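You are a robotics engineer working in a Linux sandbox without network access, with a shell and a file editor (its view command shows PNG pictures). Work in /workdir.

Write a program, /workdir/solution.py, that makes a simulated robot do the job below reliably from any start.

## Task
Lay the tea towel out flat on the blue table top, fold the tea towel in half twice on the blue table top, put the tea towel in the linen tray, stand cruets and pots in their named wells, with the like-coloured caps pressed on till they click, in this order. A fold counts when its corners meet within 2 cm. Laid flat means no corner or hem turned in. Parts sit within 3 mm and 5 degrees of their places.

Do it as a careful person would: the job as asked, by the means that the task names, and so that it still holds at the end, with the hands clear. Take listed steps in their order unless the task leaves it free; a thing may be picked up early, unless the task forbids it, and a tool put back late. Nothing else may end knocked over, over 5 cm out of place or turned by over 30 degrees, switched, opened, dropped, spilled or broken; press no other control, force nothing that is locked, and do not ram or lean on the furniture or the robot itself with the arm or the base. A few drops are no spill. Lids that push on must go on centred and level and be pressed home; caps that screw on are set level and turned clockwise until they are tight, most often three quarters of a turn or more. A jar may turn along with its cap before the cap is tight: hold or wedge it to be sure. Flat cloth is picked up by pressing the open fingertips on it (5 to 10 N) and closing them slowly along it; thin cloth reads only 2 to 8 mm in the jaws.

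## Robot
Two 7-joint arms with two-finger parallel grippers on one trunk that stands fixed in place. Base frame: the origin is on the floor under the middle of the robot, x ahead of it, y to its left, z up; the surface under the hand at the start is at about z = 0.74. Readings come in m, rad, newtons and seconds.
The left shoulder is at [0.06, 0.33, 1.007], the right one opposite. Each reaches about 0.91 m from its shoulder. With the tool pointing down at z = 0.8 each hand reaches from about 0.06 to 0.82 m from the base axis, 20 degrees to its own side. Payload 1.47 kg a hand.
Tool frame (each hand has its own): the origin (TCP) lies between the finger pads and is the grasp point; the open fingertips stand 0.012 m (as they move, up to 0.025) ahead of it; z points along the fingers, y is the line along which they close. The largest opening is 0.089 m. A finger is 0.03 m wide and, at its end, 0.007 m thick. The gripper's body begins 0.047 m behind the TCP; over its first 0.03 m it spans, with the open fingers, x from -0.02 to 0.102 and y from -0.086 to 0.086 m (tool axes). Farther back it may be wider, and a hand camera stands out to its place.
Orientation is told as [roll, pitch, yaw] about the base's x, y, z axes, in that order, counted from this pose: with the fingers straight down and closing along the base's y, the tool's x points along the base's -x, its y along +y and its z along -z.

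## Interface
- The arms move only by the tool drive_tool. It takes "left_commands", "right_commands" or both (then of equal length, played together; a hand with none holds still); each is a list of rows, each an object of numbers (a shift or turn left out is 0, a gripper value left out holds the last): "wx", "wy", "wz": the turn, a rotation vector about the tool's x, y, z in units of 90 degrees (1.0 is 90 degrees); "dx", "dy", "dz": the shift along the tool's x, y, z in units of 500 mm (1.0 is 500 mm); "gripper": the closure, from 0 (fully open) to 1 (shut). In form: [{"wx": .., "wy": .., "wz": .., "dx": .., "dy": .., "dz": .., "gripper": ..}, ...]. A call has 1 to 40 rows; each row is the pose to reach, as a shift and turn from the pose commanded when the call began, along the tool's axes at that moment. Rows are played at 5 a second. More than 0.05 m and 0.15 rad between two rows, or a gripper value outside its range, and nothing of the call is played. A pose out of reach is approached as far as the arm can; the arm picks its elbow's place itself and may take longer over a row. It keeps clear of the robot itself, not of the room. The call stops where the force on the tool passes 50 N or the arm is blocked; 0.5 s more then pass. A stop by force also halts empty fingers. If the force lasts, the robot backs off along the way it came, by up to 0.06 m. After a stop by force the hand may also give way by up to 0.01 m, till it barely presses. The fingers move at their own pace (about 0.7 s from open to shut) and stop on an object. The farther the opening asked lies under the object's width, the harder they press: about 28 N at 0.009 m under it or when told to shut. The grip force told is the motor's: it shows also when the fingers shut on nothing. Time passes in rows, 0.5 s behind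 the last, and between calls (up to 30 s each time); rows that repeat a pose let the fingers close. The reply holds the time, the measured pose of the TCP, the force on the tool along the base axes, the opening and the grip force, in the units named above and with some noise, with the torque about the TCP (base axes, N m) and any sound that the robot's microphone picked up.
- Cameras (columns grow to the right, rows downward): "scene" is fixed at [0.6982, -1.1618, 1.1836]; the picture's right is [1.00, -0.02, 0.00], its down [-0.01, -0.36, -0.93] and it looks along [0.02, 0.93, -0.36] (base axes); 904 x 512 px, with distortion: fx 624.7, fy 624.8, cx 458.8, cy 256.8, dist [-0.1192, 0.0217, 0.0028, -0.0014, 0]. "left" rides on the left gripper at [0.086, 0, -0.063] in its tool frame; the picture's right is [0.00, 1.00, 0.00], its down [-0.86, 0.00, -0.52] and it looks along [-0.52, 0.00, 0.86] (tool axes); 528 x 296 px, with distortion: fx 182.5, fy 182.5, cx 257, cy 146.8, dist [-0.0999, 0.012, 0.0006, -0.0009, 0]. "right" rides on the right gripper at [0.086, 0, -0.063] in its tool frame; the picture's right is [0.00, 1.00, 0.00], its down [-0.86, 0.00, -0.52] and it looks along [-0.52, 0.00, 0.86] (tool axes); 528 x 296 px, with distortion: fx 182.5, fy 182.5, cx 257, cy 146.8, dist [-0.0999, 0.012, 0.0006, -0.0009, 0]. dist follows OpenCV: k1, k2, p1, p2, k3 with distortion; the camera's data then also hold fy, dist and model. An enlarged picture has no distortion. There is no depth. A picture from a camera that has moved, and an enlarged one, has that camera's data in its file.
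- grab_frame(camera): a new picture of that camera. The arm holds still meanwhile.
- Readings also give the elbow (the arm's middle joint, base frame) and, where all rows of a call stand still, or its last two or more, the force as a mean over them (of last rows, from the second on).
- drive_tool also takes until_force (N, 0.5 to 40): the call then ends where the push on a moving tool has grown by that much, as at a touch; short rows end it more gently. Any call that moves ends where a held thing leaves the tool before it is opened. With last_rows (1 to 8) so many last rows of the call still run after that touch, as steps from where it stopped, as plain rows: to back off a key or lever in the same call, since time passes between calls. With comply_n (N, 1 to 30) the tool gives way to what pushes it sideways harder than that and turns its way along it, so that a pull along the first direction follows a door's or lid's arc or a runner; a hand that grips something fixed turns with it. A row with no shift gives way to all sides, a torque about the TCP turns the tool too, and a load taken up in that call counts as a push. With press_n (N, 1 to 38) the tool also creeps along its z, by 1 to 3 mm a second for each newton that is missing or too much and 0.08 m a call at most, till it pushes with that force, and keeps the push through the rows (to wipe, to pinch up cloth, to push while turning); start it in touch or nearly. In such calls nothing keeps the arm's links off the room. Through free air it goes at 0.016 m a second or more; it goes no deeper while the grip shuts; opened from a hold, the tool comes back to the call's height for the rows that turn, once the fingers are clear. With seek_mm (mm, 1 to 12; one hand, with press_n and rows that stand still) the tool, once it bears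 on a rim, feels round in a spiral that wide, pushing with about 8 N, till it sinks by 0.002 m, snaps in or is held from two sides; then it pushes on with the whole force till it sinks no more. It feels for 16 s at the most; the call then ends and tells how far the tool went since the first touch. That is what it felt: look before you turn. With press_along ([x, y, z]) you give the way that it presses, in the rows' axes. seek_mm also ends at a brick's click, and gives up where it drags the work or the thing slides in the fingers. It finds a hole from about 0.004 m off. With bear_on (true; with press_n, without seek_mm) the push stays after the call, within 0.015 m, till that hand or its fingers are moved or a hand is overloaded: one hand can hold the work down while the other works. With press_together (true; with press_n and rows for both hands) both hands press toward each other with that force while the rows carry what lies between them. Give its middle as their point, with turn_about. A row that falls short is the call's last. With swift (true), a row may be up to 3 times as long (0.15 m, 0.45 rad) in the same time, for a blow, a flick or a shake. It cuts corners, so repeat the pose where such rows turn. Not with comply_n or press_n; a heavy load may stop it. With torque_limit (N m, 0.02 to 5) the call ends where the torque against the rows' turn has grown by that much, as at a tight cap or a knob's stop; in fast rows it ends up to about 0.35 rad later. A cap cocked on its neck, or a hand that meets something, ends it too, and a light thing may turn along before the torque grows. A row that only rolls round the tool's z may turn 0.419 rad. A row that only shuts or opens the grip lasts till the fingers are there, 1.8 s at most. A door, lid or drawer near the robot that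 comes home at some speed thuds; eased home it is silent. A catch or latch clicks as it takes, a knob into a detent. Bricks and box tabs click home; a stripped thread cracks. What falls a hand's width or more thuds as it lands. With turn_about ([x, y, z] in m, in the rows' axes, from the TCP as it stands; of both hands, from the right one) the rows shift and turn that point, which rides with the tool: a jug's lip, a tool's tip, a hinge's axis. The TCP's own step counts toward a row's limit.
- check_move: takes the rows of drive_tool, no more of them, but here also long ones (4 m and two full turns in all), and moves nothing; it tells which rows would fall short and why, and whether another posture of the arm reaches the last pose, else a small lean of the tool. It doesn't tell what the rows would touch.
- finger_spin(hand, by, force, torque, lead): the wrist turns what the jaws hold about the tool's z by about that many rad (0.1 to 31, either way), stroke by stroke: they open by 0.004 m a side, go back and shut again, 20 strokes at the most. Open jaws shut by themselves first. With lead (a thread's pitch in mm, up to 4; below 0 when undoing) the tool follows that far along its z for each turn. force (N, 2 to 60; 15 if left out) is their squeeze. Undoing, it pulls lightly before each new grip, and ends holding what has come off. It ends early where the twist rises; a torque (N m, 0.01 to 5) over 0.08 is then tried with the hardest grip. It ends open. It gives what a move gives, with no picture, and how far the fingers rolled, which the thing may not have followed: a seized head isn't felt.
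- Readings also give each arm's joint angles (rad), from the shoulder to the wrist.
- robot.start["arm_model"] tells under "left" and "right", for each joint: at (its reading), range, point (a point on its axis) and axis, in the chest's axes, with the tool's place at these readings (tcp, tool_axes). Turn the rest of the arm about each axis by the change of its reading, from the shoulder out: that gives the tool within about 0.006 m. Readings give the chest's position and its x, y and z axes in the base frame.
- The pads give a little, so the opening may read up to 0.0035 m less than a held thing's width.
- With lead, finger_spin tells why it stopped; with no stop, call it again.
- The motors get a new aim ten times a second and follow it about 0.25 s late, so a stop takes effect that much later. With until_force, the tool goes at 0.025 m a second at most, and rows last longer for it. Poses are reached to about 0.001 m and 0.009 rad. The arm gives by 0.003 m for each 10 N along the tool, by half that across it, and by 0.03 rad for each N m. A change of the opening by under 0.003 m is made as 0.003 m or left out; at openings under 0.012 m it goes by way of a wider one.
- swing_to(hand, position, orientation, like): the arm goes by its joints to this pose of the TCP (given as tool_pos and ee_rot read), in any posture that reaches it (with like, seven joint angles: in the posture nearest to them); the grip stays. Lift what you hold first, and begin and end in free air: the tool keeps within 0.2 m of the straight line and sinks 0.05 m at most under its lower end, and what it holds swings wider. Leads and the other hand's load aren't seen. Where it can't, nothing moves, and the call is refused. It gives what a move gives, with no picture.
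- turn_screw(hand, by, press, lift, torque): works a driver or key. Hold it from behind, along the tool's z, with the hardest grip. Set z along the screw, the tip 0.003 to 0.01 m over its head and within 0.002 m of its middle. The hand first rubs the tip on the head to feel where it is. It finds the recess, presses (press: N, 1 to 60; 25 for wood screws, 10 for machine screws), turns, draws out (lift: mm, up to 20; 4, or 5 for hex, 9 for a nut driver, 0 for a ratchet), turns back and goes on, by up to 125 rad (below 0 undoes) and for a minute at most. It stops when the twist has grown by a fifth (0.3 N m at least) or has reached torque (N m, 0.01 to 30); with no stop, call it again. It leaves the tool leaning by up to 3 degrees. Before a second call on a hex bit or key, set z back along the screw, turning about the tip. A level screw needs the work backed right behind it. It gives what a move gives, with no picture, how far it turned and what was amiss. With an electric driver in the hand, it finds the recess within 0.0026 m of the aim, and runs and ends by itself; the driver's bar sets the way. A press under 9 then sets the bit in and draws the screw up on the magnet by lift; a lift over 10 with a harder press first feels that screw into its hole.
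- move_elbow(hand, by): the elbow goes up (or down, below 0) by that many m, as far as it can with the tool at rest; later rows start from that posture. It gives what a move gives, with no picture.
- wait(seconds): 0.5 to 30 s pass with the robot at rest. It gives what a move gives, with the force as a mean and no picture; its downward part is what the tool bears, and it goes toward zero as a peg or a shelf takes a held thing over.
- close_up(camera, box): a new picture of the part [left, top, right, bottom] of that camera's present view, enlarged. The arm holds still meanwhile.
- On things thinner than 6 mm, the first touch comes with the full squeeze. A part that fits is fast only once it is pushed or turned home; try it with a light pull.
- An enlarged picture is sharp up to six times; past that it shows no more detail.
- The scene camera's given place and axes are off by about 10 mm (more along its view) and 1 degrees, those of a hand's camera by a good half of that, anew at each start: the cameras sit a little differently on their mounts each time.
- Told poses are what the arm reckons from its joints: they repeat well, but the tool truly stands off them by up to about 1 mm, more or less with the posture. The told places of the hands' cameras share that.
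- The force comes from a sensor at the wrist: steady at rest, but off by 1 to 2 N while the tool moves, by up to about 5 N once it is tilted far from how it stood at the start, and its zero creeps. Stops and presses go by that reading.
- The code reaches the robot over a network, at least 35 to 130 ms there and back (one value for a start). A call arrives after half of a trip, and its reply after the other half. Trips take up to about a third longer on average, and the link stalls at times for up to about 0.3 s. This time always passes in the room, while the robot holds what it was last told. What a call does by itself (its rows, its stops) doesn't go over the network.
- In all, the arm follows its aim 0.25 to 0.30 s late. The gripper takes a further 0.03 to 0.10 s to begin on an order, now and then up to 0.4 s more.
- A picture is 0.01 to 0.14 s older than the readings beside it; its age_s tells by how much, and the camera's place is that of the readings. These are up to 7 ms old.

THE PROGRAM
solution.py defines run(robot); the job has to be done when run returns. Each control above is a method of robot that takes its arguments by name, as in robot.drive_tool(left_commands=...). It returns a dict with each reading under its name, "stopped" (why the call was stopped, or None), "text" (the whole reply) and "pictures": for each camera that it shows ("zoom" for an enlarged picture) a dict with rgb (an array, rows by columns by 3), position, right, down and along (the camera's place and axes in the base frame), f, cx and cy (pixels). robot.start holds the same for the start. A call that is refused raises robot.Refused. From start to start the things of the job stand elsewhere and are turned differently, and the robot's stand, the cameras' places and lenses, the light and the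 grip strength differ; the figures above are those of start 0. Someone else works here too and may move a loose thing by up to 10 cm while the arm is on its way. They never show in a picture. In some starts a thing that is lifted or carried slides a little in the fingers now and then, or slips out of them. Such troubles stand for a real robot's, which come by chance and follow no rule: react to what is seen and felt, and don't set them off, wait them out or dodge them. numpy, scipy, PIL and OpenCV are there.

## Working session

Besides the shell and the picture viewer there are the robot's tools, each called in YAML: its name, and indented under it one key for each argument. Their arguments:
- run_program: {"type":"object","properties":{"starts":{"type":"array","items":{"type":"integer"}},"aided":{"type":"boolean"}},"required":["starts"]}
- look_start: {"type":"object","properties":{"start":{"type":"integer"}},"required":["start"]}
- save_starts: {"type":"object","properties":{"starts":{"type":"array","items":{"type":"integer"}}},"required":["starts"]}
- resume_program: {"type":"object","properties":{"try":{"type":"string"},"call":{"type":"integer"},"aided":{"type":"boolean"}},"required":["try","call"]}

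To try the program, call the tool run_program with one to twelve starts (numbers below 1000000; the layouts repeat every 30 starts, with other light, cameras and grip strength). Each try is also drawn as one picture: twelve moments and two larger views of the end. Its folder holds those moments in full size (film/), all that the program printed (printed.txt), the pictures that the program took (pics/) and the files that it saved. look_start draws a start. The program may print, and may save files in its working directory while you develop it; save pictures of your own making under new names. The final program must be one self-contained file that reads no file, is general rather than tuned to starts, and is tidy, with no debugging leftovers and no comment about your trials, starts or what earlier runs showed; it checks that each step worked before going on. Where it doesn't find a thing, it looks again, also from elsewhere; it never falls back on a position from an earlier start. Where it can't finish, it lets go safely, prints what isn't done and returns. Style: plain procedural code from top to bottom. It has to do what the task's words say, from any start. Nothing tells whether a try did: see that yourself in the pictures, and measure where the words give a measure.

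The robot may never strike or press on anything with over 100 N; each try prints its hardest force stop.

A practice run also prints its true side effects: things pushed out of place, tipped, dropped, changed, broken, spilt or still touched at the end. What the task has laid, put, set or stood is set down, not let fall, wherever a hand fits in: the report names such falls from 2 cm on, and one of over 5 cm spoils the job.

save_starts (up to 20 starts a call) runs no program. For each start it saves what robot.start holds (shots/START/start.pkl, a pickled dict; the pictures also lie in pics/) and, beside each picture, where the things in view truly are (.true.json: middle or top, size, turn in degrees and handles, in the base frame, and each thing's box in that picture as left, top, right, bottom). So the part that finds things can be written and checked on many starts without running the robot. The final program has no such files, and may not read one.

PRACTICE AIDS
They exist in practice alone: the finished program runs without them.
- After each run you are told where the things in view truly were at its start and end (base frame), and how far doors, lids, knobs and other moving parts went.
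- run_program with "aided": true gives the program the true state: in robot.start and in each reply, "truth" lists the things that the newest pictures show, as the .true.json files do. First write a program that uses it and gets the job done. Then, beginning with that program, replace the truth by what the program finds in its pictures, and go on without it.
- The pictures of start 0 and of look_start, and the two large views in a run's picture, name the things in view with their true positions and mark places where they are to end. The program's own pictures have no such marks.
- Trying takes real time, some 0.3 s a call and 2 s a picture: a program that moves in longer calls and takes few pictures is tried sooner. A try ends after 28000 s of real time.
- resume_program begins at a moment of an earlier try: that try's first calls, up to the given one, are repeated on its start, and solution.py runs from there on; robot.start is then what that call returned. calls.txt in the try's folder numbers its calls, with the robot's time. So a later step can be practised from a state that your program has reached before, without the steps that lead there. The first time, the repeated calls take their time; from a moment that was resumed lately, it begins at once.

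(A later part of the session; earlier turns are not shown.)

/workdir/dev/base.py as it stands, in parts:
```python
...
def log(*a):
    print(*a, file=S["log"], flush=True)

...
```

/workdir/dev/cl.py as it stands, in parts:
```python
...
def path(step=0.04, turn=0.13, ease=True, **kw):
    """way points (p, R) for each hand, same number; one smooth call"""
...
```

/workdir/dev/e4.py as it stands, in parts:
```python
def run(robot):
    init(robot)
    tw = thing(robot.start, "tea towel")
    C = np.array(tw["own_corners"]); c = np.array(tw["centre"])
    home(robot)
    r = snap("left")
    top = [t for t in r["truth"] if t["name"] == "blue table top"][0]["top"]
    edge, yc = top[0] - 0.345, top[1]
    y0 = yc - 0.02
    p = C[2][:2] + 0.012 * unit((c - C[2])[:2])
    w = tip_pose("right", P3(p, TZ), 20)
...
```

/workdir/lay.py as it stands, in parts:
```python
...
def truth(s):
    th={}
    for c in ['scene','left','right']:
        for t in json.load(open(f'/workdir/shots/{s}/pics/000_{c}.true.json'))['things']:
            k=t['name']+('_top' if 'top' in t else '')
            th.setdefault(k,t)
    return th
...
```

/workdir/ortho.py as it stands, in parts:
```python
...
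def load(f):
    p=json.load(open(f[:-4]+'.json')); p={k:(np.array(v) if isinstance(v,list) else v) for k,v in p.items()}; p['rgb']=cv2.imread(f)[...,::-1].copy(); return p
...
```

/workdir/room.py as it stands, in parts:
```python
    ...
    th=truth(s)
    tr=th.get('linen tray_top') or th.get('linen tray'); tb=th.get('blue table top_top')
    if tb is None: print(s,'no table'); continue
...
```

View /workdir/v.png

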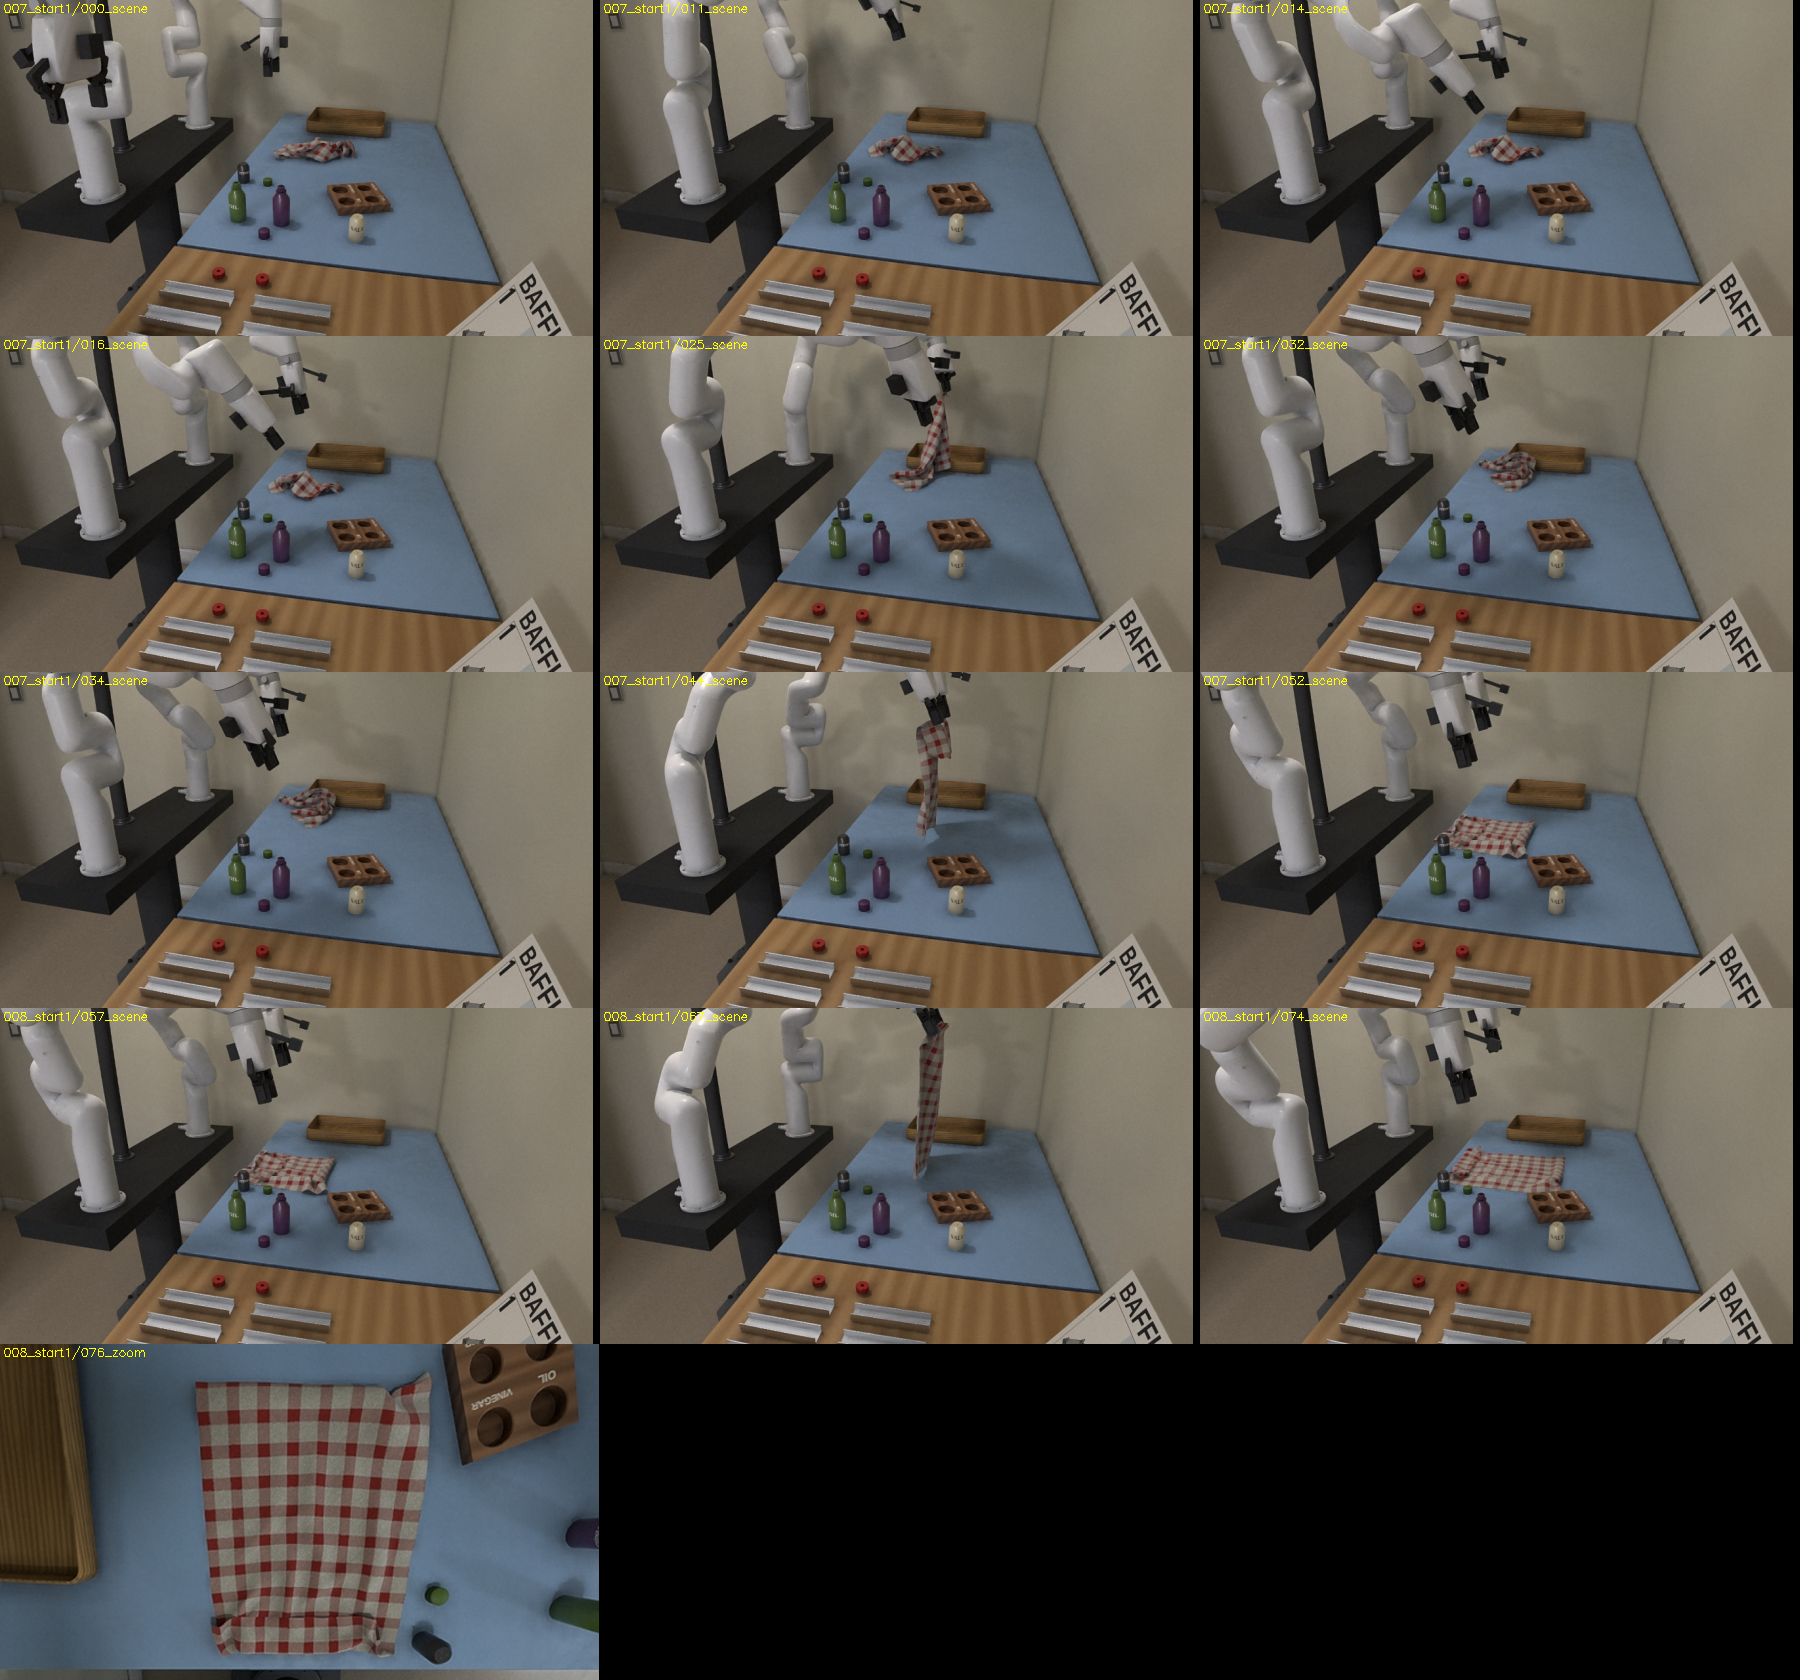

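```bash
cd /workdir && python3 -c "
import cv2,scipy,numpy;print(cv2.__version__,scipy.__version__,numpy.__version__)
import pickle
sh=pickle.load(open('runs/009_start3/shots.pkl','rb'))
for p in sh: print(p['tag'],p['hand'],p['rgb'].shape,round(p['f'],1),[k for k in p.keys()] if p['tag'] in('cal0','open') else '')
p=sh[0]; P,R=p['pose']; print(R.T@(p['position']-P),R.T@p['right'],R.T@p['down'],R.T@p['along'],p['dist'],p['cx'],p['cy'])
p=sh[9]; P,R=p['pose']; print(R.T@(p['position']-P),R.T@p['right'],R.T@p['down'],R.T@p['along'],p['cx'],p['cy'])
for s in (0,4,5,7):
  p=pickle.load(open(f'runs/009_start{s}/shots.pkl','rb'))[1];P,R=p['pose']; print(R.T@(p['position']-P),R.T@p['along'],p['f'],p['dist'],p['cx'],p['cy'])
import numpy as np
ims=[p['rgb'][...,::-1] for p in sh[:8]]
cv2.imwrite('v.png',np.vstack([np.hstack(ims[0::2][:2]+ims[1::2][:1]),np.hstack(ims[1::2][1:])]))
"
```

```text
4.12.0 1.16.1 2.3.5
cal0 left (296, 528, 3) 182.5 ['position', 'right', 'down', 'along', 'f', 'cx', 'cy', 'fy', 'dist', 'model', 'age_s', 'rgb', 'tag', 'hand', 'pose']
cal0 right (296, 528, 3) 182.5 ['position', 'right', 'down', 'along', 'f', 'cx', 'cy', 'fy', 'dist', 'model', 'age_s', 'rgb', 'tag', 'hand', 'pose']
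cal1 left (296, 528, 3) 182.5 
cal1 right (296, 528, 3) 182.5 
cal2 left (296, 528, 3) 182.5 
cal2 right (296, 528, 3) 182.5 
cal3 left (296, 528, 3) 182.5 
cal3 right (296, 528, 3) 182.5 
oil cruet right (296, 528, 3) 518.4 
vinegar cruet right (296, 528, 3) 511.7 
salt pot right (296, 528, 3) 555.5 
pepper pot right (296, 528, 3) 554.9 
green cruet cap right (296, 528, 3) 584.7 
purple cruet cap right (296, 528, 3) 592.8 
wooden cruet stand right (296, 528, 3) 289.0 
open right (296, 528, 3) 334.2 ['position', 'right', 'down', 'along', 'f', 'cx', 'cy', 'age_s', 'rgb', 'tag', 'hand', 'pose']
shut right (296, 528, 3) 757.4 
[ 0.08625488 -0.00012176 -0.06418326] [-9.24418599e-04  1.00003208e+00 -5.17601692e-04] [-0.8560725  -0.0011433  -0.51683674] [-5.16868102e-01  3.90058966e-05  8.56082276e-01] [-0.0999  0.012   0.0006 -0.0009  0.    ] 257.0 146.8
[ 0.08681214 -0.00061251 -0.06363621] [6.55682857e-04 1.00004443e+00 2.96788428e-04] [-8.56368377e-01  7.88360051e-04 -5.16324086e-01] [-5.16328777e-01  8.65161881e-05  8.56394224e-01] 266.6 218.9
[ 0.08647787  0.00063378 -0.06329445] [-5.15778299e-01 -1.56474622e-04  8.56698437e-01] 182.5 [-0.0999  0.012   0.0006 -0.0009  0.    ] 257.0 146.8
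[ 0.08592903 -0.00026053 -0.06330359] [-5.17321005e-01  5.35242189e-04  8.55812796e-01] 182.5 [-0.0999  0.012   0.0006 -0.0009  0.    ] 257.0 146.8
[ 0.08661638 -0.00054736 -0.06394875] [-5.17678515e-01 -4.54236821e-04  8.55614194e-01] 182.5 [-0.0999  0.012   0.0006 -0.0009  0.    ] 257.0 146.8
[ 0.08611102 -0.00062189 -0.0639784 ] [-0.5170523  -0.00143029  0.85599296] 182.5 [-0.0999  0.012   0.0006 -0.0009  0.    ] 257.0 146.8
```

View /workdir/v.png

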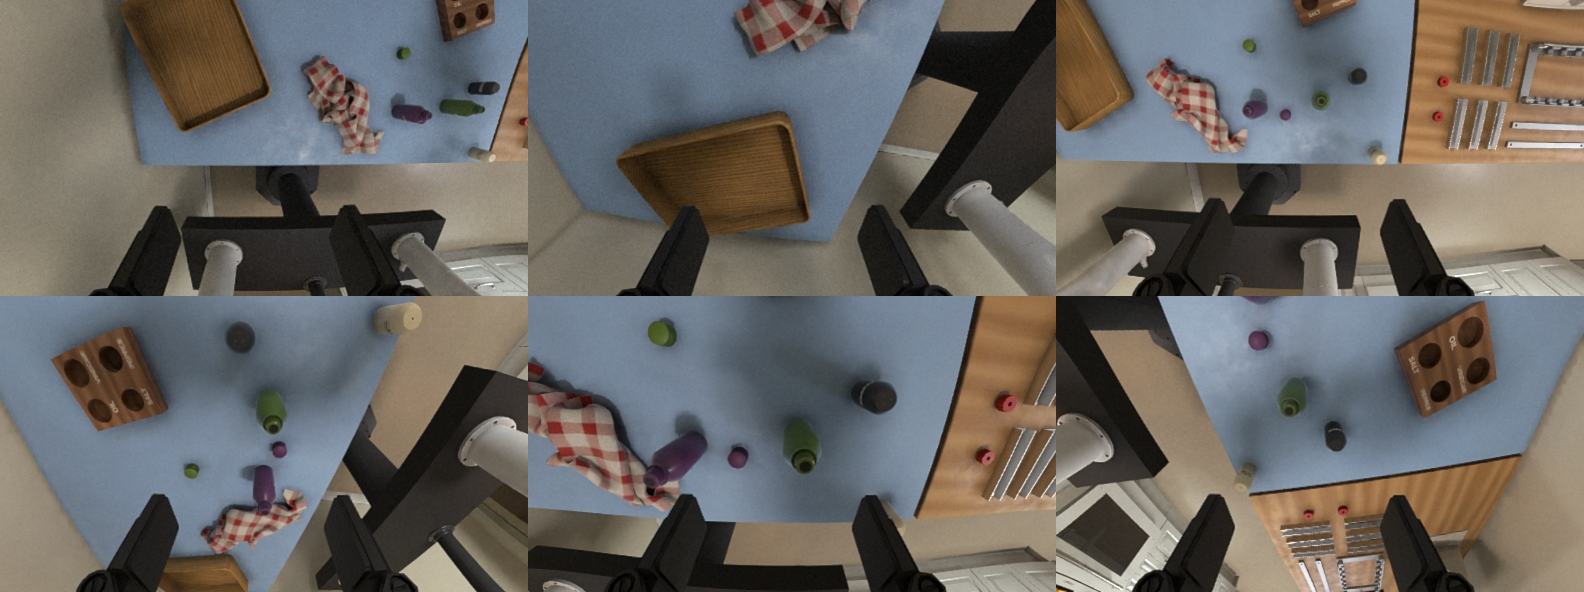

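```bash
mkdir -p /workdir/t && cd /workdir && cat > t/cal1.py <<'E'
import pickle,sys,numpy as np,cv2,time,itertools
sys.path.insert(0,'/workdir')
from lay import truth
from scipy.spatial.transform import Rotation as Rot
from scipy.optimize import least_squares
def cam(p,m=None):
    A=np.stack([p['right'],p['down'],p['along']],1); o=np.array(p['position'],float)
    if m is not None: o=o+A@m[:3]; A=A@Rot.from_rotvec(m[3:]).as_matrix()
    return o,A
def proj(p,P,m=None):
    o,A=cam(p,m); c=(P-o)@A; z=np.maximum(c[...,2],1e-3); x,y=c[...,0]/z,c[...,1]/z
    if 'dist' in p:
        k1,k2,p1,p2,_=p['dist']; r2=np.minimum(x*x+y*y,5); k=1+k1*r2+k2*r2*r2
        x,y=x*k+2*p1*x*y+p2*(r2+2*x*x),y*k+p1*(r2+2*y*y)+2*p2*x*y
    return np.stack([p['f']*x+p['cx'],p.get('fy',p['f'])*y+p['cy']],-1)
def feats(p,z=0.755,res=0.0012):
    o,A=cam(p)
    X,Y=np.meshgrid(np.arange(1.0,0.2,-res),np.arange(o[1]+0.5,o[1]-0.5,-res),indexing='ij')
    P=np.stack([X,Y,np.full_like(X,z)],-1); u=proj(p,P).astype(np.float32)
    g=cv2.remap(cv2.cvtColor(p['rgb'],cv2.COLOR_RGB2GRAY),u[...,0],u[...,1],cv2.INTER_CUBIC)
    ok=(u[...,0]>4)&(u[...,0]<523)&(u[...,1]>4)&(u[...,1]<200)&((P-o)@A[:,2]>0.1)
    s=cv2.SIFT_create(contrastThreshold=0.015)
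    k=s.detect(g,ok.astype(np.uint8))
    k=list({(round(q.pt[0],1),round(q.pt[1],1)):q for q in k if q.size<14}.values())
    for q in k:q.angle=0
    k,d=s.compute(g,k)
    pt=np.array([q.pt for q in k])-0.25
    W=np.stack([1.0-pt[:,1]*res,o[1]+0.5-pt[:,0]*res,np.full(len(pt),z)],1)
    return W,d
def calib(ps):
    F=[feats(p) for p in ps]; M=[]
    for i,j in itertools.combinations(range(len(ps)),2):
        (Wi,di),(Wj,dj)=F[i],F[j]
        D=np.sqrt(np.maximum((di*di).sum(1)[:,None]+(dj*dj).sum(1)-2*di@dj.T,0))+1e3*(np.linalg.norm(Wi[:,None]-Wj,axis=2)>0.035)
        b=D.argmin(1); s=np.sort(D,1)
        g=(D.argmin(0)[b]==np.arange(len(b)))&(s[:,0]<0.75*s[:,1])&(s[:,0]<230)
        (oi,Ai),(oj,Aj)=cam(ps[i]),cam(ps[j])
        a=(Wi[g]-oi)@Ai;c=(Wj[b[g]]-oj)@Aj
        M.append((i,j,a/np.linalg.norm(a,axis=1)[:,None],c/np.linalg.norm(c,axis=1)[:,None]))
    def res(m):
        r=[]
        for i,j,a,c in M:
            (oi,Ai),(oj,Aj)=cam(ps[i],m),cam(ps[j],m)
            n=np.cross(a@Ai.T,c@Aj.T); r.append(n@(oj-oi)/np.linalg.norm(n,axis=1)/0.0005)
        return np.concatenate(r+[m[:3]/0.004,m[3:]/0.008])
    m=np.zeros(6)
    for fs in (6,2,1): o=least_squares(res,m,loss='cauchy',f_scale=fs,x_scale=0.01); m=o.x
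    r=res(m); cov=np.linalg.inv(o.jac.T@o.jac)
    return m,[len(x[2]) for x in M],np.median(abs(r))*0.5,np.sqrt(np.diag(cov))
if __name__=='__main__':
  np.set_printoptions(precision=1,suppress=True,linewidth=200)
  for s in (0,3,4,5,7,8,10,12,17,24,26,29):
    sh=pickle.load(open(f'runs/009_start{s}/shots.pkl','rb'))
    for h in ('right',):
        t=time.time(); ps=[p for p in sh if p['hand']==h and p['tag'][:3]=='cal']
        m,n,e,sd=calib(ps)
        print(s,h,m*1000,n,'%.2f'%e,sd*1000,'%.1fs'%(time.time()-t))
        th=truth(s); out=[]
        for name in('green cruet cap','purple cruet cap'):
            p=[p for p in sh if p['tag']==name][0]; c=np.array(th[name]['centre'])
            im=p['rgb'].astype(float)+5; a=np.log(im[...,0]/im[...,1]);b=np.log(im[...,2]/im[...,1])
            a-=np.median(a);b-=np.median(b)
            mk=(b<-0.55)&(a<0.35) if name[0]=='g' else (a>0.45)&(b>0.0)
            n_,L,st,ce=cv2.connectedComponentsWithStats(mk.astype(np.uint8))
            k=1+np.argmin([np.linalg.norm(ce[i]-[264,148])+1e3*(st[i,4]<1500) for i in range(1,n_)])
            d=np.linalg.norm(c-p['position'])/p['f']*1000
            out+=[(proj(p,c)-ce[k])*d,(proj(p,c,m)-ce[k])*d]
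        print('     raw',out[0],out[2],'cal',out[1],out[3])
E
python3 t/cal1.py
```

```text
0 right [-3.2 -0.8 -6.7  6.2 -0.5 -1.6] [35, 31, 44, 26, 44, 38] 0.55 [0.7 0.8 1.2 0.8 3.7 6.8] 1.5s
     raw [-4.6 -4.2] [-4.5 -4.5] cal [-1.3 -0.8] [-1.2 -1.1]
3 right [ 4.  -6.1  8.7 -4.3  0.5  2.8] [9, 23, 17, 3, 42, 10] 0.65 [0.8 1.3 1.4 1.5 4.  6.6] 1.2s
     raw [ 3.7 -4.5] [ 4.4 -5.8] cal [-0.6 -0.6] [ 0.  -1.8]
4 right [ -5.9  -2.1 -12.9   2.1   0.8   4.1] [25, 44, 29, 31, 23, 29] 0.39 [0.8 0.9 1.1 0.8 4.3 7.8] 1.0s
     raw [-6.  -5.5] [-3.9 -6.9] cal [-0.7 -1. ] [ 1.2 -2.4]
5 right [  4.7  -2.3   2.8 -13.2   0.5  21.2] [30, 28, 46, 21, 37, 36] 0.76 [0.8 0.7 1.  1.  3.9 6.2] 1.0s
     raw [5.8 0.9] [ 5.7 -0.4] cal [ 0.2 -0.2] [-0.  -1.5]
7 right [  5.8   1.    6.3 -11.3  -0.7  11.6] [21, 37, 34, 24, 50, 28] 0.53 [0.8 0.8 1.  0.8 5.  8.9] 1.1s
     raw [6.  2.2] [7.4 4. ] cal [-0.3 -2.5] [ 1.2 -0.6]
8 right [-0.8 -3.1 -1.2 -4.1  5.2 -2.1] [16, 18, 21, 6, 16, 8] 1.02 [1.1 1.2 1.5 1.6 4.8 7.3] 1.0s
     raw [ 0.1 -5.3] [-0.2 -5.1] cal [-0.2 -2.9] [-0.6 -2.8]
10 right [ -4.5   5.  -11.4  -3.8   0.6  -2.3] [3, 16, 11, 1, 22, 6] 0.63 [0.9 1.4 2.  1.5 3.9 6.4] 1.0s
     raw [-4.   1.1] [-2.9  0.3] cal [ 0.3 -2.8] [ 1.4 -3.6]
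12 right [  1.    1.3  -1.9  -7.2   4.7 -11.7] [3, 28, 13, 3, 6, 5] 0.56 [0.9 1.3 1.8 1.3 4.4 8. ] 1.0s
     raw [1.2 1.2] [0.9 0.8] cal [-0.4 -1.5] [-0.8 -1.9]
17 right [-3.5  1.5  2.6 -3.6 -2.  -0.9] [0, 19, 2, 2, 19, 3] 0.32 [0.8 1.5 2.  1.4 4.  6.4] 1.0s
     raw [-4.3  1.6] [-3.7  0.7] cal [-0.2 -1.3] [ 0.4 -2.1]
24 right [ -3.1   3.1  -1.5 -16.6   1.8  -1.3] [22, 41, 32, 21, 47, 15] 0.65 [0.6 0.9 1.1 0.9 3.3 5.3] 1.4s
     raw [-3.5  6. ] [-3.1  5.2] cal [-0.8 -0.8] [-0.4 -1.6]
26 right [ -4.2  -0.5   0.7  -2.    7.6 -10.5] [8, 26, 25, 11, 13, 30] 0.66 [ 1.   1.3  1.4  1.5  6.4 12.1] 0.9s
     raw [-3.  -2.7] [-3.  -3.9] cal [-0.1 -2.7] [-0.2 -4. ]
29 right [  5.9   1.9  -1.1  -8.8  -3.2 -17.8] [11, 15, 11, 6, 26, 0] 0.49 [ 1.3  1.8  2.6  1.8  7.1 11.8] 0.9s
     raw [2.  2.7] [3.  1.3] cal [-2.4 -1.2] [-1.5 -2.5]
```

```bash
cd /workdir && cat > t/col1.py <<'E'
import sys; sys.path.insert(0,'/workdir/t')
from cal1 import *
np.set_printoptions(precision=2,suppress=True,linewidth=220)
def samp(p,P):
    u=proj(p,P).round().astype(int); ok=(u[:,0]>=0)&(u[:,0]<528)&(u[:,1]>=0)&(u[:,1]<296); u=u[ok]
    im=cv2.GaussianBlur(p['rgb'].astype(np.float32),(0,0),0.7)+4
    c=np.log(im[u[:,1],u[:,0]]); return np.stack([c[:,0]-c[:,1],c[:,2]-c[:,1],c.mean(1)],1)
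rng=np.random.default_rng(0)
plot=np.full((700,1400,3),255,np.uint8)
def dot(v,col):
    for a,b,l in v[:250]:
        cv2.circle(plot,(int(150+a*330),int(150-b*330)),1,col,-1)
        cv2.circle(plot,(int(850+a*330),int(250-l*220)),1,col,-1)
def blue(p):
    im=cv2.GaussianBlur(p['rgb'].astype(np.float32),(0,0),0.7)+4;c=np.log(im).reshape(-1,3);v=np.stack([c[:,0]-c[:,1],c[:,2]-c[:,1],c.mean(1)],1)
    d=v[:,1]-v[:,0]; k=(d>np.percentile(d[v[:,2]>3.9],90)-0.15)&(v[:,2]>3.9); return np.median(v[k],0)
for s in (0,3,4,5,7,8,10,12,17,24,26,29):
    sh=pickle.load(open(f'runs/009_start{s}/shots.pkl','rb')); th=truth(s)
    p=sh[0]; b0=blue(p); o=f'{s} L{b0} R{blue(sh[1])}'
    c=np.array(th['tea towel']['centre']); dot(samp(p,c+rng.uniform(-1,1,(300,3))*[.06,.025,0])-b0,(0,0,255))
    c=np.array(th['linen tray']['centre']); v=samp(p,c+rng.uniform(-1,1,(300,3))*[.1,.09,0])-b0; dot(v,(0,160,220)); o+=f' tray{np.median(v,0)}'
    for name,col,r in (('wooden cruet stand',(0,50,110),.04),('oil cruet',(0,150,0),.008),('vinegar cruet',(150,0,150),.008),('salt pot',(200,200,0),.008),('pepper pot',(0,0,0),.008),('green cruet cap',(0,255,0),.005),('purple cruet cap',(255,0,255),.005)):
        p=[p for p in sh if p['tag']==name][0]; v=samp(p,np.array(th[name]['centre'])+rng.uniform(-r,r,(100,3))*[1,1,0])-blue(p); dot(v,col)
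        if 'pot' in name: o+=f' {name[:4]}{np.median(v,0)}'
    p=[p for p in sh if p['tag']=='green cruet cap'][0]
    dot(samp(p,np.array(th['green cruet cap']['centre'])+rng.uniform(-1,1,(100,3))*[.05,.05,0])-blue(p),(255,120,0))
    print(o)
for k in np.arange(-1.5,1.6,.5):
    cv2.putText(plot,'%.1f'%k,(int(150+k*330),15),0,.4,(0,0,0));cv2.putText(plot,'%.1f'%k,(int(850+k*330),15),0,.4,(0,0,0));cv2.putText(plot,'%.1f'%k,(0,int(150-k*330)),0,.4,(0,0,0));cv2.putText(plot,'%.1f'%k,(700,int(250-k*220)),0,.4,(0,0,0))
cv2.imwrite('v.png',plot)
E
python3 t/col1.py
```

```text
0 L[-0.11  0.05  5.01] R[-0.09  0.06  4.88] tray[ 0.45 -0.66 -0.5 ] salt[ 0.21 -0.32 -0.01] pepp[ 0.16 -0.12 -0.9 ]Traceback (most recent call last):
  File "/workdir/t/col1.py", line 21, in <module>
    c=np.array(th['linen tray']['centre']); v=samp(p,c+rng.uniform(-1,1,(300,3))*[.1,.09,0])-b0; dot(v,(0,160,220)); o+=f' tray{np.median(v,0)}'
               ~~^^^^^^^^^^^^^^
KeyError: 'linen tray'
```

View /workdir/v.png

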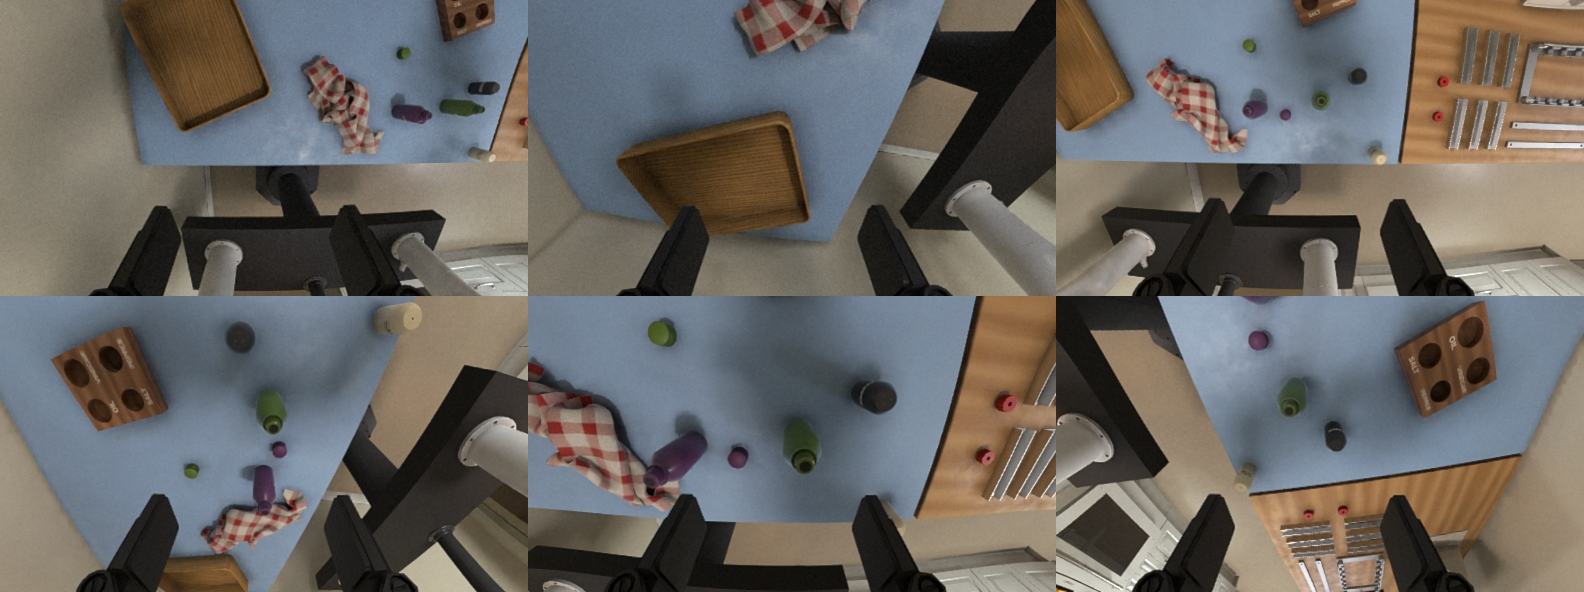

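```bash
cd /workdir && sed -i "s/c=np.array(th\['linen tray'\]\['centre'\])/c=np.array(th['linen tray']['centre'] if 'linen tray' in th else th['linen tray_top']['top'])/" t/col1.py && python3 t/col1.py && echo ok
```

```text
0 L[-0.11  0.05  5.01] R[-0.09  0.06  4.88] tray[ 0.45 -0.66 -0.5 ] salt[ 0.21 -0.32 -0.01] pepp[ 0.16 -0.12 -0.9 ]
3 L[-0.13  0.13  4.87] R[-0.11  0.12  4.97] tray[ 0.45 -0.69 -0.64] salt[ 0.22 -0.33  0.11] pepp[ 0.06 -0.02 -0.94]
4 L[-0.15  0.11  4.87] R[-0.18  0.11  4.88] tray[ 0.46 -0.69 -0.53] salt[ 0.23 -0.31 -0.23] pepp[ 0.05 -0.04 -1.05]
5 L[-0.06  0.05  4.79] R[-0.09  0.16  4.73] tray[ 0.45 -0.69 -0.54] salt[ 0.23 -0.35  0.12] pepp[ 0.17 -0.13 -0.87]
7 L[-0.13  0.14  4.44] R[-0.09  0.11  4.32] tray[ 0.45 -0.74 -0.78] salt[ 0.23 -0.36  0.18] pepp[ 0.19 -0.13 -0.94]
8 L[-0.12  0.1   4.83] R[-0.12  0.11  4.92] tray[ 0.46 -0.67 -0.51] salt[ 0.2  -0.31 -0.17] pepp[ 0.13 -0.03 -1.07]
10 L[-0.14  0.07  4.69] R[-0.06  0.02  4.65] tray[ 0.45 -0.67 -0.5 ] salt[ 0.23 -0.34 -0.07] pepp[ 0.17 -0.15 -0.91]
12 L[-0.09  0.15  4.94] R[-0.11  0.1   4.81] tray[ 0.45 -0.64 -0.44] salt[ 0.23 -0.37  0.15] pepp[ 0.17 -0.16 -1.  ]
17 L[-0.07  0.05  4.94] R[-0.07  0.05  4.71] tray[ 0.45 -0.67 -0.53] salt[ 0.22 -0.35 -0.03] pepp[ 0.14 -0.15 -1.02]
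24 L[-0.13  0.13  4.76] R[-0.08  0.11  4.66] tray[ 0.46 -0.71 -0.66] salt[ 0.23 -0.35  0.21] pepp[ 0.22 -0.22 -1.06]
26 L[-0.11  0.06  4.7 ] R[-0.12  0.06  4.7 ] tray[ 0.45 -0.66 -0.4 ] salt[ 0.25 -0.37 -0.02] pepp[ 0.12 -0.14 -0.99]
29 L[-0.12  0.1   4.66] R[-0.13  0.12  4.6 ] tray[ 0.45 -0.66 -0.49] salt[ 0.22 -0.36  0.14] pepp[ 0.19 -0.2  -1.  ]
ok
```

View /workdir/v.png

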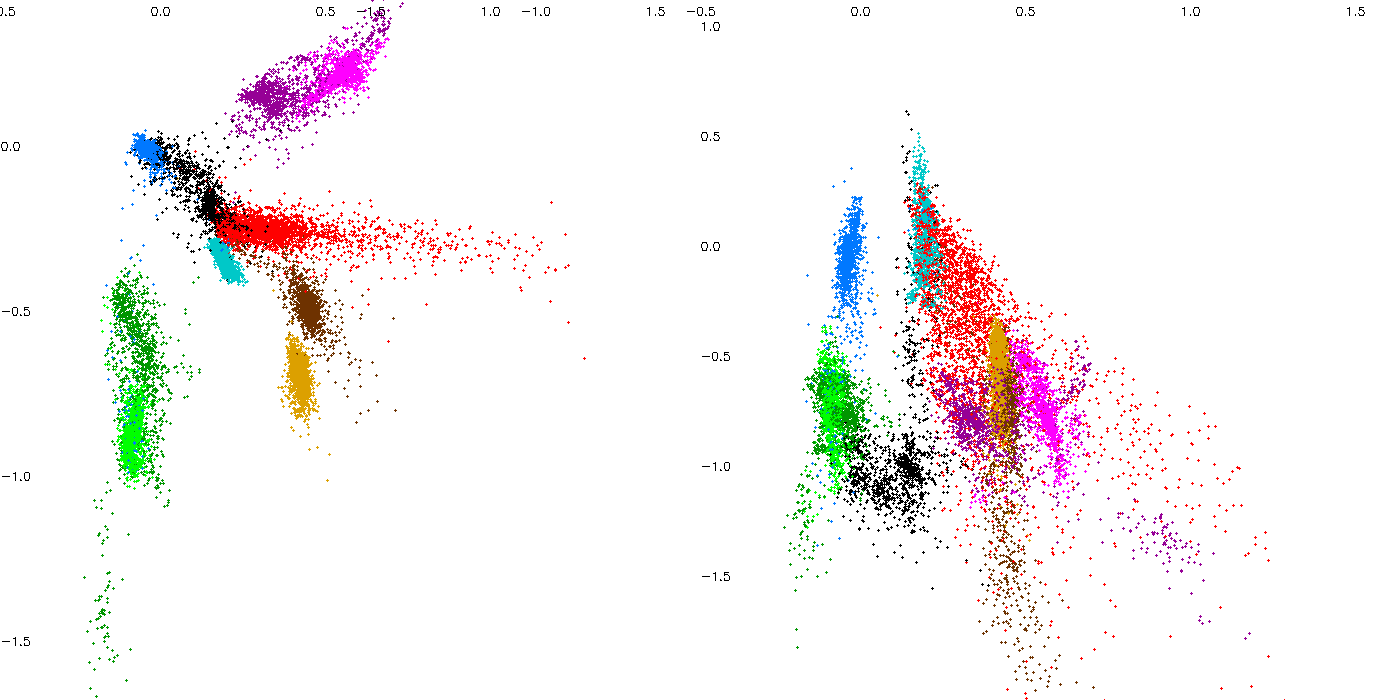

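```bash
cd /workdir && grep -h -A2 -i "blocked" runs/*/log.txt | cut -c1-260 | head -20; grep -h "REACH" runs/*/log.txt | cut -c1-260 | head; python3 - <<'E'
import pickle,numpy as np
st=pickle.load(open('shots/0/start.pkl','rb'))
print([k for k in st])
for h in ('left',):
    m=st['arm_model'][h]; print(m)
from lay import *
for s in range(30):
    th=truth(s); tb=th.get('blue table top_top'); tr=th.get('linen tray_top') or th.get('linen tray'); stn=th['wooden cruet stand']
    it=[np.array(v['centre'][:2]) for k,v in th.items() if ('cruet' in k or 'pot' in k) and 'stand' not in k]
    print(s,'edge %.3f yc %.2f'%(tb['top'][0]-.345,tb['top'][1]) if tb else '', 'tray',np.round(tr.get('top',tr.get('centre'))[:2],2),int((tr['yaw']+90)%180-90),'towel',np.round(th['tea towel']['centre'][:2],2),'stand',np.round(stn['centre'][:2],2),'items maxy',np.round(sorted(it,key=lambda p:-p[1])[:2],2).tolist())
E
```

```text
away t 87.0 real 388 stop stopped in row 5 (left hand): the arm was blocked (forearm on something outside); the commanded pose is now the measured one pics []
    left [0.3198, 0.2765, 0.8529] [-0.002, 0.265, 3.14] F [0.6, 0.2, 0.2] gap 0.0441 0.0
    right [0.3395, -0.3144, 0.8783] [-0.004, 0.34, 3.14] F [0.2, 1.4, -0.5] gap 0.0445 0.0
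REACH ["left hand out of reach, approached as far as the arm can: row 1 (row 1: the arm would meet the robot's body; short by 0.008 m and 0.0 rad)"]
REACH ["left hand out of reach, approached as far as the arm can: row 6 (row 6: the arm would meet the robot's body; short by 0.006 m and 0.157 rad)"]
['stopped', 'text', 't', 'left_tool_pos', 'left_ee_rot', 'left_force', 'left_ft_torque', 'left_finger_gap', 'left_grip_force', 'left_joint angles', 'left_elbow', 'right_tool_pos', 'right_ee_rot', 'right_force', 'right_ft_torque', 'right_finger_gap', 'right_grip_force', 'right_joint angles', 'right_elbow', 'chest position', 'chest axes', 'pictures', 'arm_model']
{'at': [0.09198, 0.34505, 0.57421, 1.47323, -0.18797, 1.37864, -2.46598], 'range': [[-3.05433, 3.05433], [-2.02458, 2.05949], [-3.05433, 3.05433], [-0.05236, 3.15905], [-3.05433, 3.05433], [-1.65806, 3.10669], [-3.05433, 3.05433]], 'point': [[0.06, 0.33, 0.0], [0.06, 0.33, 0.0], [0.1587, 0.3209, 0.2757], [0.1974, 0.2887, 0.2608], [0.4802, 0.0807, 0.2701], [0.4802, 0.0807, 0.2701], [0.5395, 0.0332, 0.1731]], 'axis': [[0.0, 0.0, -1.0], [0.0919, 0.9958, 0.0], [-0.3368, 0.0311, -0.9411], [0.5862, 0.7891, -0.1837], [-0.7661, 0.6136, 0.191], [0.6251, 0.7805, -0.0004], [0.0003, 0.0003, 1.0]], 'slides': [False, False, False, False, False, False, False], 'tcp': [0.5394, 0.0332, 0.0233], 'tool_axes': [[-1.0, -0.0003, 0.0003], [-0.0003, 1.0, -0.0003], [-0.0003, -0.0003, -1.0]]}
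0 edge 0.385 yc -0.05 tray [0.64 0.28] 11 towel [ 0.59 -0.03] stand [ 0.7  -0.28] items maxy [[0.53, -0.2], [0.48, -0.32]]
1 edge 0.385 yc 0.05 tray [0.69 0.45] -2 towel [0.62 0.09] stand [ 0.77 -0.22] items maxy [[0.43, -0.16], [0.5, -0.17]]
2 edge 0.335 yc 0.00 tray [0.63 0.38] -4 towel [ 0.58 -0.03] stand [ 0.74 -0.42] items maxy [[0.62, -0.15], [0.46, -0.24]]
3 edge 0.385 yc 0.00 tray [0.67 0.35] 23 towel [0.54 0.  ] stand [ 0.81 -0.31] items maxy [[0.68, -0.15], [0.54, -0.17]]
4 edge 0.335 yc -0.05 tray [0.52 0.34] -4 towel [ 0.58 -0.08] stand [ 0.68 -0.29] items maxy [[0.47, -0.29], [0.53, -0.34]]
5 edge 0.235 yc 0.05 tray [0.56 0.33] 24 towel [ 0.38 -0.  ] stand [ 0.68 -0.36] items maxy [[0.52, -0.1], [0.3, -0.15]]
6 edge 0.285 yc 0.10 tray [0.5  0.43] -9 towel [0.48 0.11] stand [ 0.74 -0.23] items maxy [[0.59, -0.1], [0.43, -0.14]]
7 edge 0.435 yc 0.05 tray [0.7  0.41] 6 towel [0.63 0.04] stand [ 0.73 -0.32] items maxy [[0.61, -0.17], [0.73, -0.17]]
8 edge 0.285 yc 0.10 tray [0.47 0.42] 2 towel [0.5  0.13] stand [ 0.76 -0.17] items maxy [[0.45, -0.09], [0.64, -0.12]]
9 edge 0.385 yc -0.05 tray [0.66 0.26] -13 towel [ 0.59 -0.04] stand [ 0.79 -0.4 ] items maxy [[0.69, -0.26], [0.57, -0.28]]
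10 edge 0.385 yc 0.05 tray [0.61 0.3 ] 18 towel [0.66 0.05] stand [ 0.82 -0.36] items maxy [[0.55, -0.08], [0.44, -0.22]]
11 edge 0.385 yc 0.00 tray [0.68 0.37] -6 towel [0.6 0. ] stand [ 0.67 -0.41] items maxy [[0.73, -0.22], [0.62, -0.25]]
12 edge 0.335 yc -0.05 tray [0.62 0.23] 25 towel [ 0.56 -0.06] stand [ 0.82 -0.47] items maxy [[0.57, -0.24], [0.64, -0.32]]
13 edge 0.385 yc 0.00 tray [0.6  0.39] -1 towel [0.64 0.03] stand [ 0.72 -0.31] items maxy [[0.67, -0.15], [0.44, -0.18]]
14 edge 0.335 yc 0.10 tray [0.66 0.49] 2 towel [0.5  0.12] stand [ 0.67 -0.28] items maxy [[0.73, -0.02], [0.56, -0.09]]
15 edge 0.335 yc -0.05 tray [0.56 0.28] 25 towel [ 0.5  -0.04] stand [ 0.69 -0.49] items maxy [[0.54, -0.22], [0.37, -0.25]]
16 edge 0.335 yc 0.00 tray [0.66 0.33] 21 towel [0.57 0.01] stand [ 0.82 -0.37] items maxy [[0.6, -0.12], [0.48, -0.16]]
17 edge 0.385 yc -0.05 tray [0.63 0.27] 2 towel [ 0.55 -0.06] stand [ 0.85 -0.38] items maxy [[0.45, -0.2], [0.59, -0.25]]
18 edge 0.285 yc -0.05 tray [0.47 0.24] 3 towel [ 0.5  -0.03] stand [ 0.65 -0.48] items maxy [[0.35, -0.2], [0.43, -0.22]]
19 edge 0.285 yc -0.05 tray [0.53 0.24] -22 towel [ 0.58 -0.07] stand [ 0.69 -0.4 ] items maxy [[0.43, -0.18], [0.55, -0.26]]
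20 edge 0.235 yc 0.05 tray [0.54 0.34] -15 towel [ 0.48 -0.01] stand [ 0.66 -0.32] items maxy [[0.42, -0.12], [0.43, -0.19]]
21 edge 0.285 yc 0.10 tray [0.6  0.48] 1 towel [0.46 0.07] stand [ 0.7  -0.25] items maxy [[0.49, -0.05], [0.41, -0.08]]
22 edge 0.335 yc 0.10 tray [0.66 0.41] -16 towel [0.56 0.13] stand [ 0.71 -0.26] items maxy [[0.48, -0.08], [0.63, -0.09]]
23 edge 0.335 yc 0.05 tray [0.67 0.32] -17 towel [0.52 0.04] stand [ 0.78 -0.3 ] items maxy [[0.39, -0.15], [0.54, -0.15]]
24  tray [0.68 0.29] -12 towel [ 0.61 -0.08] stand [ 0.8  -0.34] items maxy [[0.56, -0.25], [0.52, -0.37]]
25 edge 0.285 yc 0.00 tray [0.58 0.36] 8 towel [ 0.5  -0.04] stand [ 0.79 -0.24] items maxy [[0.37, -0.24], [0.46, -0.26]]
26 edge 0.285 yc 0.05 tray [0.54 0.3 ] -15 towel [ 0.52 -0.03] stand [ 0.53 -0.34] items maxy [[0.5, -0.14], [0.38, -0.21]]
27 edge 0.385 yc -0.05 tray [0.64 0.24] -2 towel [ 0.61 -0.08] stand [ 0.79 -0.42] items maxy [[0.44, -0.24], [0.6, -0.28]]
28 edge 0.285 yc 0.00 tray [0.53 0.31] -2 towel [ 0.45 -0.03] stand [ 0.71 -0.31] items maxy [[0.58, -0.12], [0.41, -0.23]]
29 edge 0.335 yc -0.05 tray [0.56 0.2 ] 28 towel [ 0.5  -0.07] stand [ 0.76 -0.28] items maxy [[0.47, -0.18], [0.45, -0.25]]
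```

```bash
cd /workdir && python3 - <<'E'
import pickle,cv2,numpy as np
sh=pickle.load(open('runs/005_start1/shots.pkl','rb'))
print([(p.get('tag'),round(p['f'])) for p in sh])
a=cv2.imread('runs/008_start1/pics/076_zoom.png'); 
ims=[cv2.resize(a[0:148,140:404],(792,444),interpolation=cv2.INTER_CUBIC),cv2.resize(a[148:,140:404],(792,444),interpolation=cv2.INTER_CUBIC)]
for f in('062_left','068_left'):
    ims.append(cv2.resize(cv2.imread(f'runs/008_start1/pics/{f}.png')[70:260,90:430],(792,444),interpolation=cv2.INTER_CUBIC))
cv2.imwrite('v.png',np.vstack([np.hstack(ims[:2]),np.hstack(ims[2:])]))
E
```

```text
[('wide90', 182), ('wide90', 182), ('wide', 182), ('wide', 182), ('towel', 265), ('stand', 381), ('near', 182), ('towel', 275), ('stand', 391), ('near', 182), ('corner0', 757), ('corner1', 914), ('corner2', 1147), ('corner3', 958), ('wide240', 182)]
```

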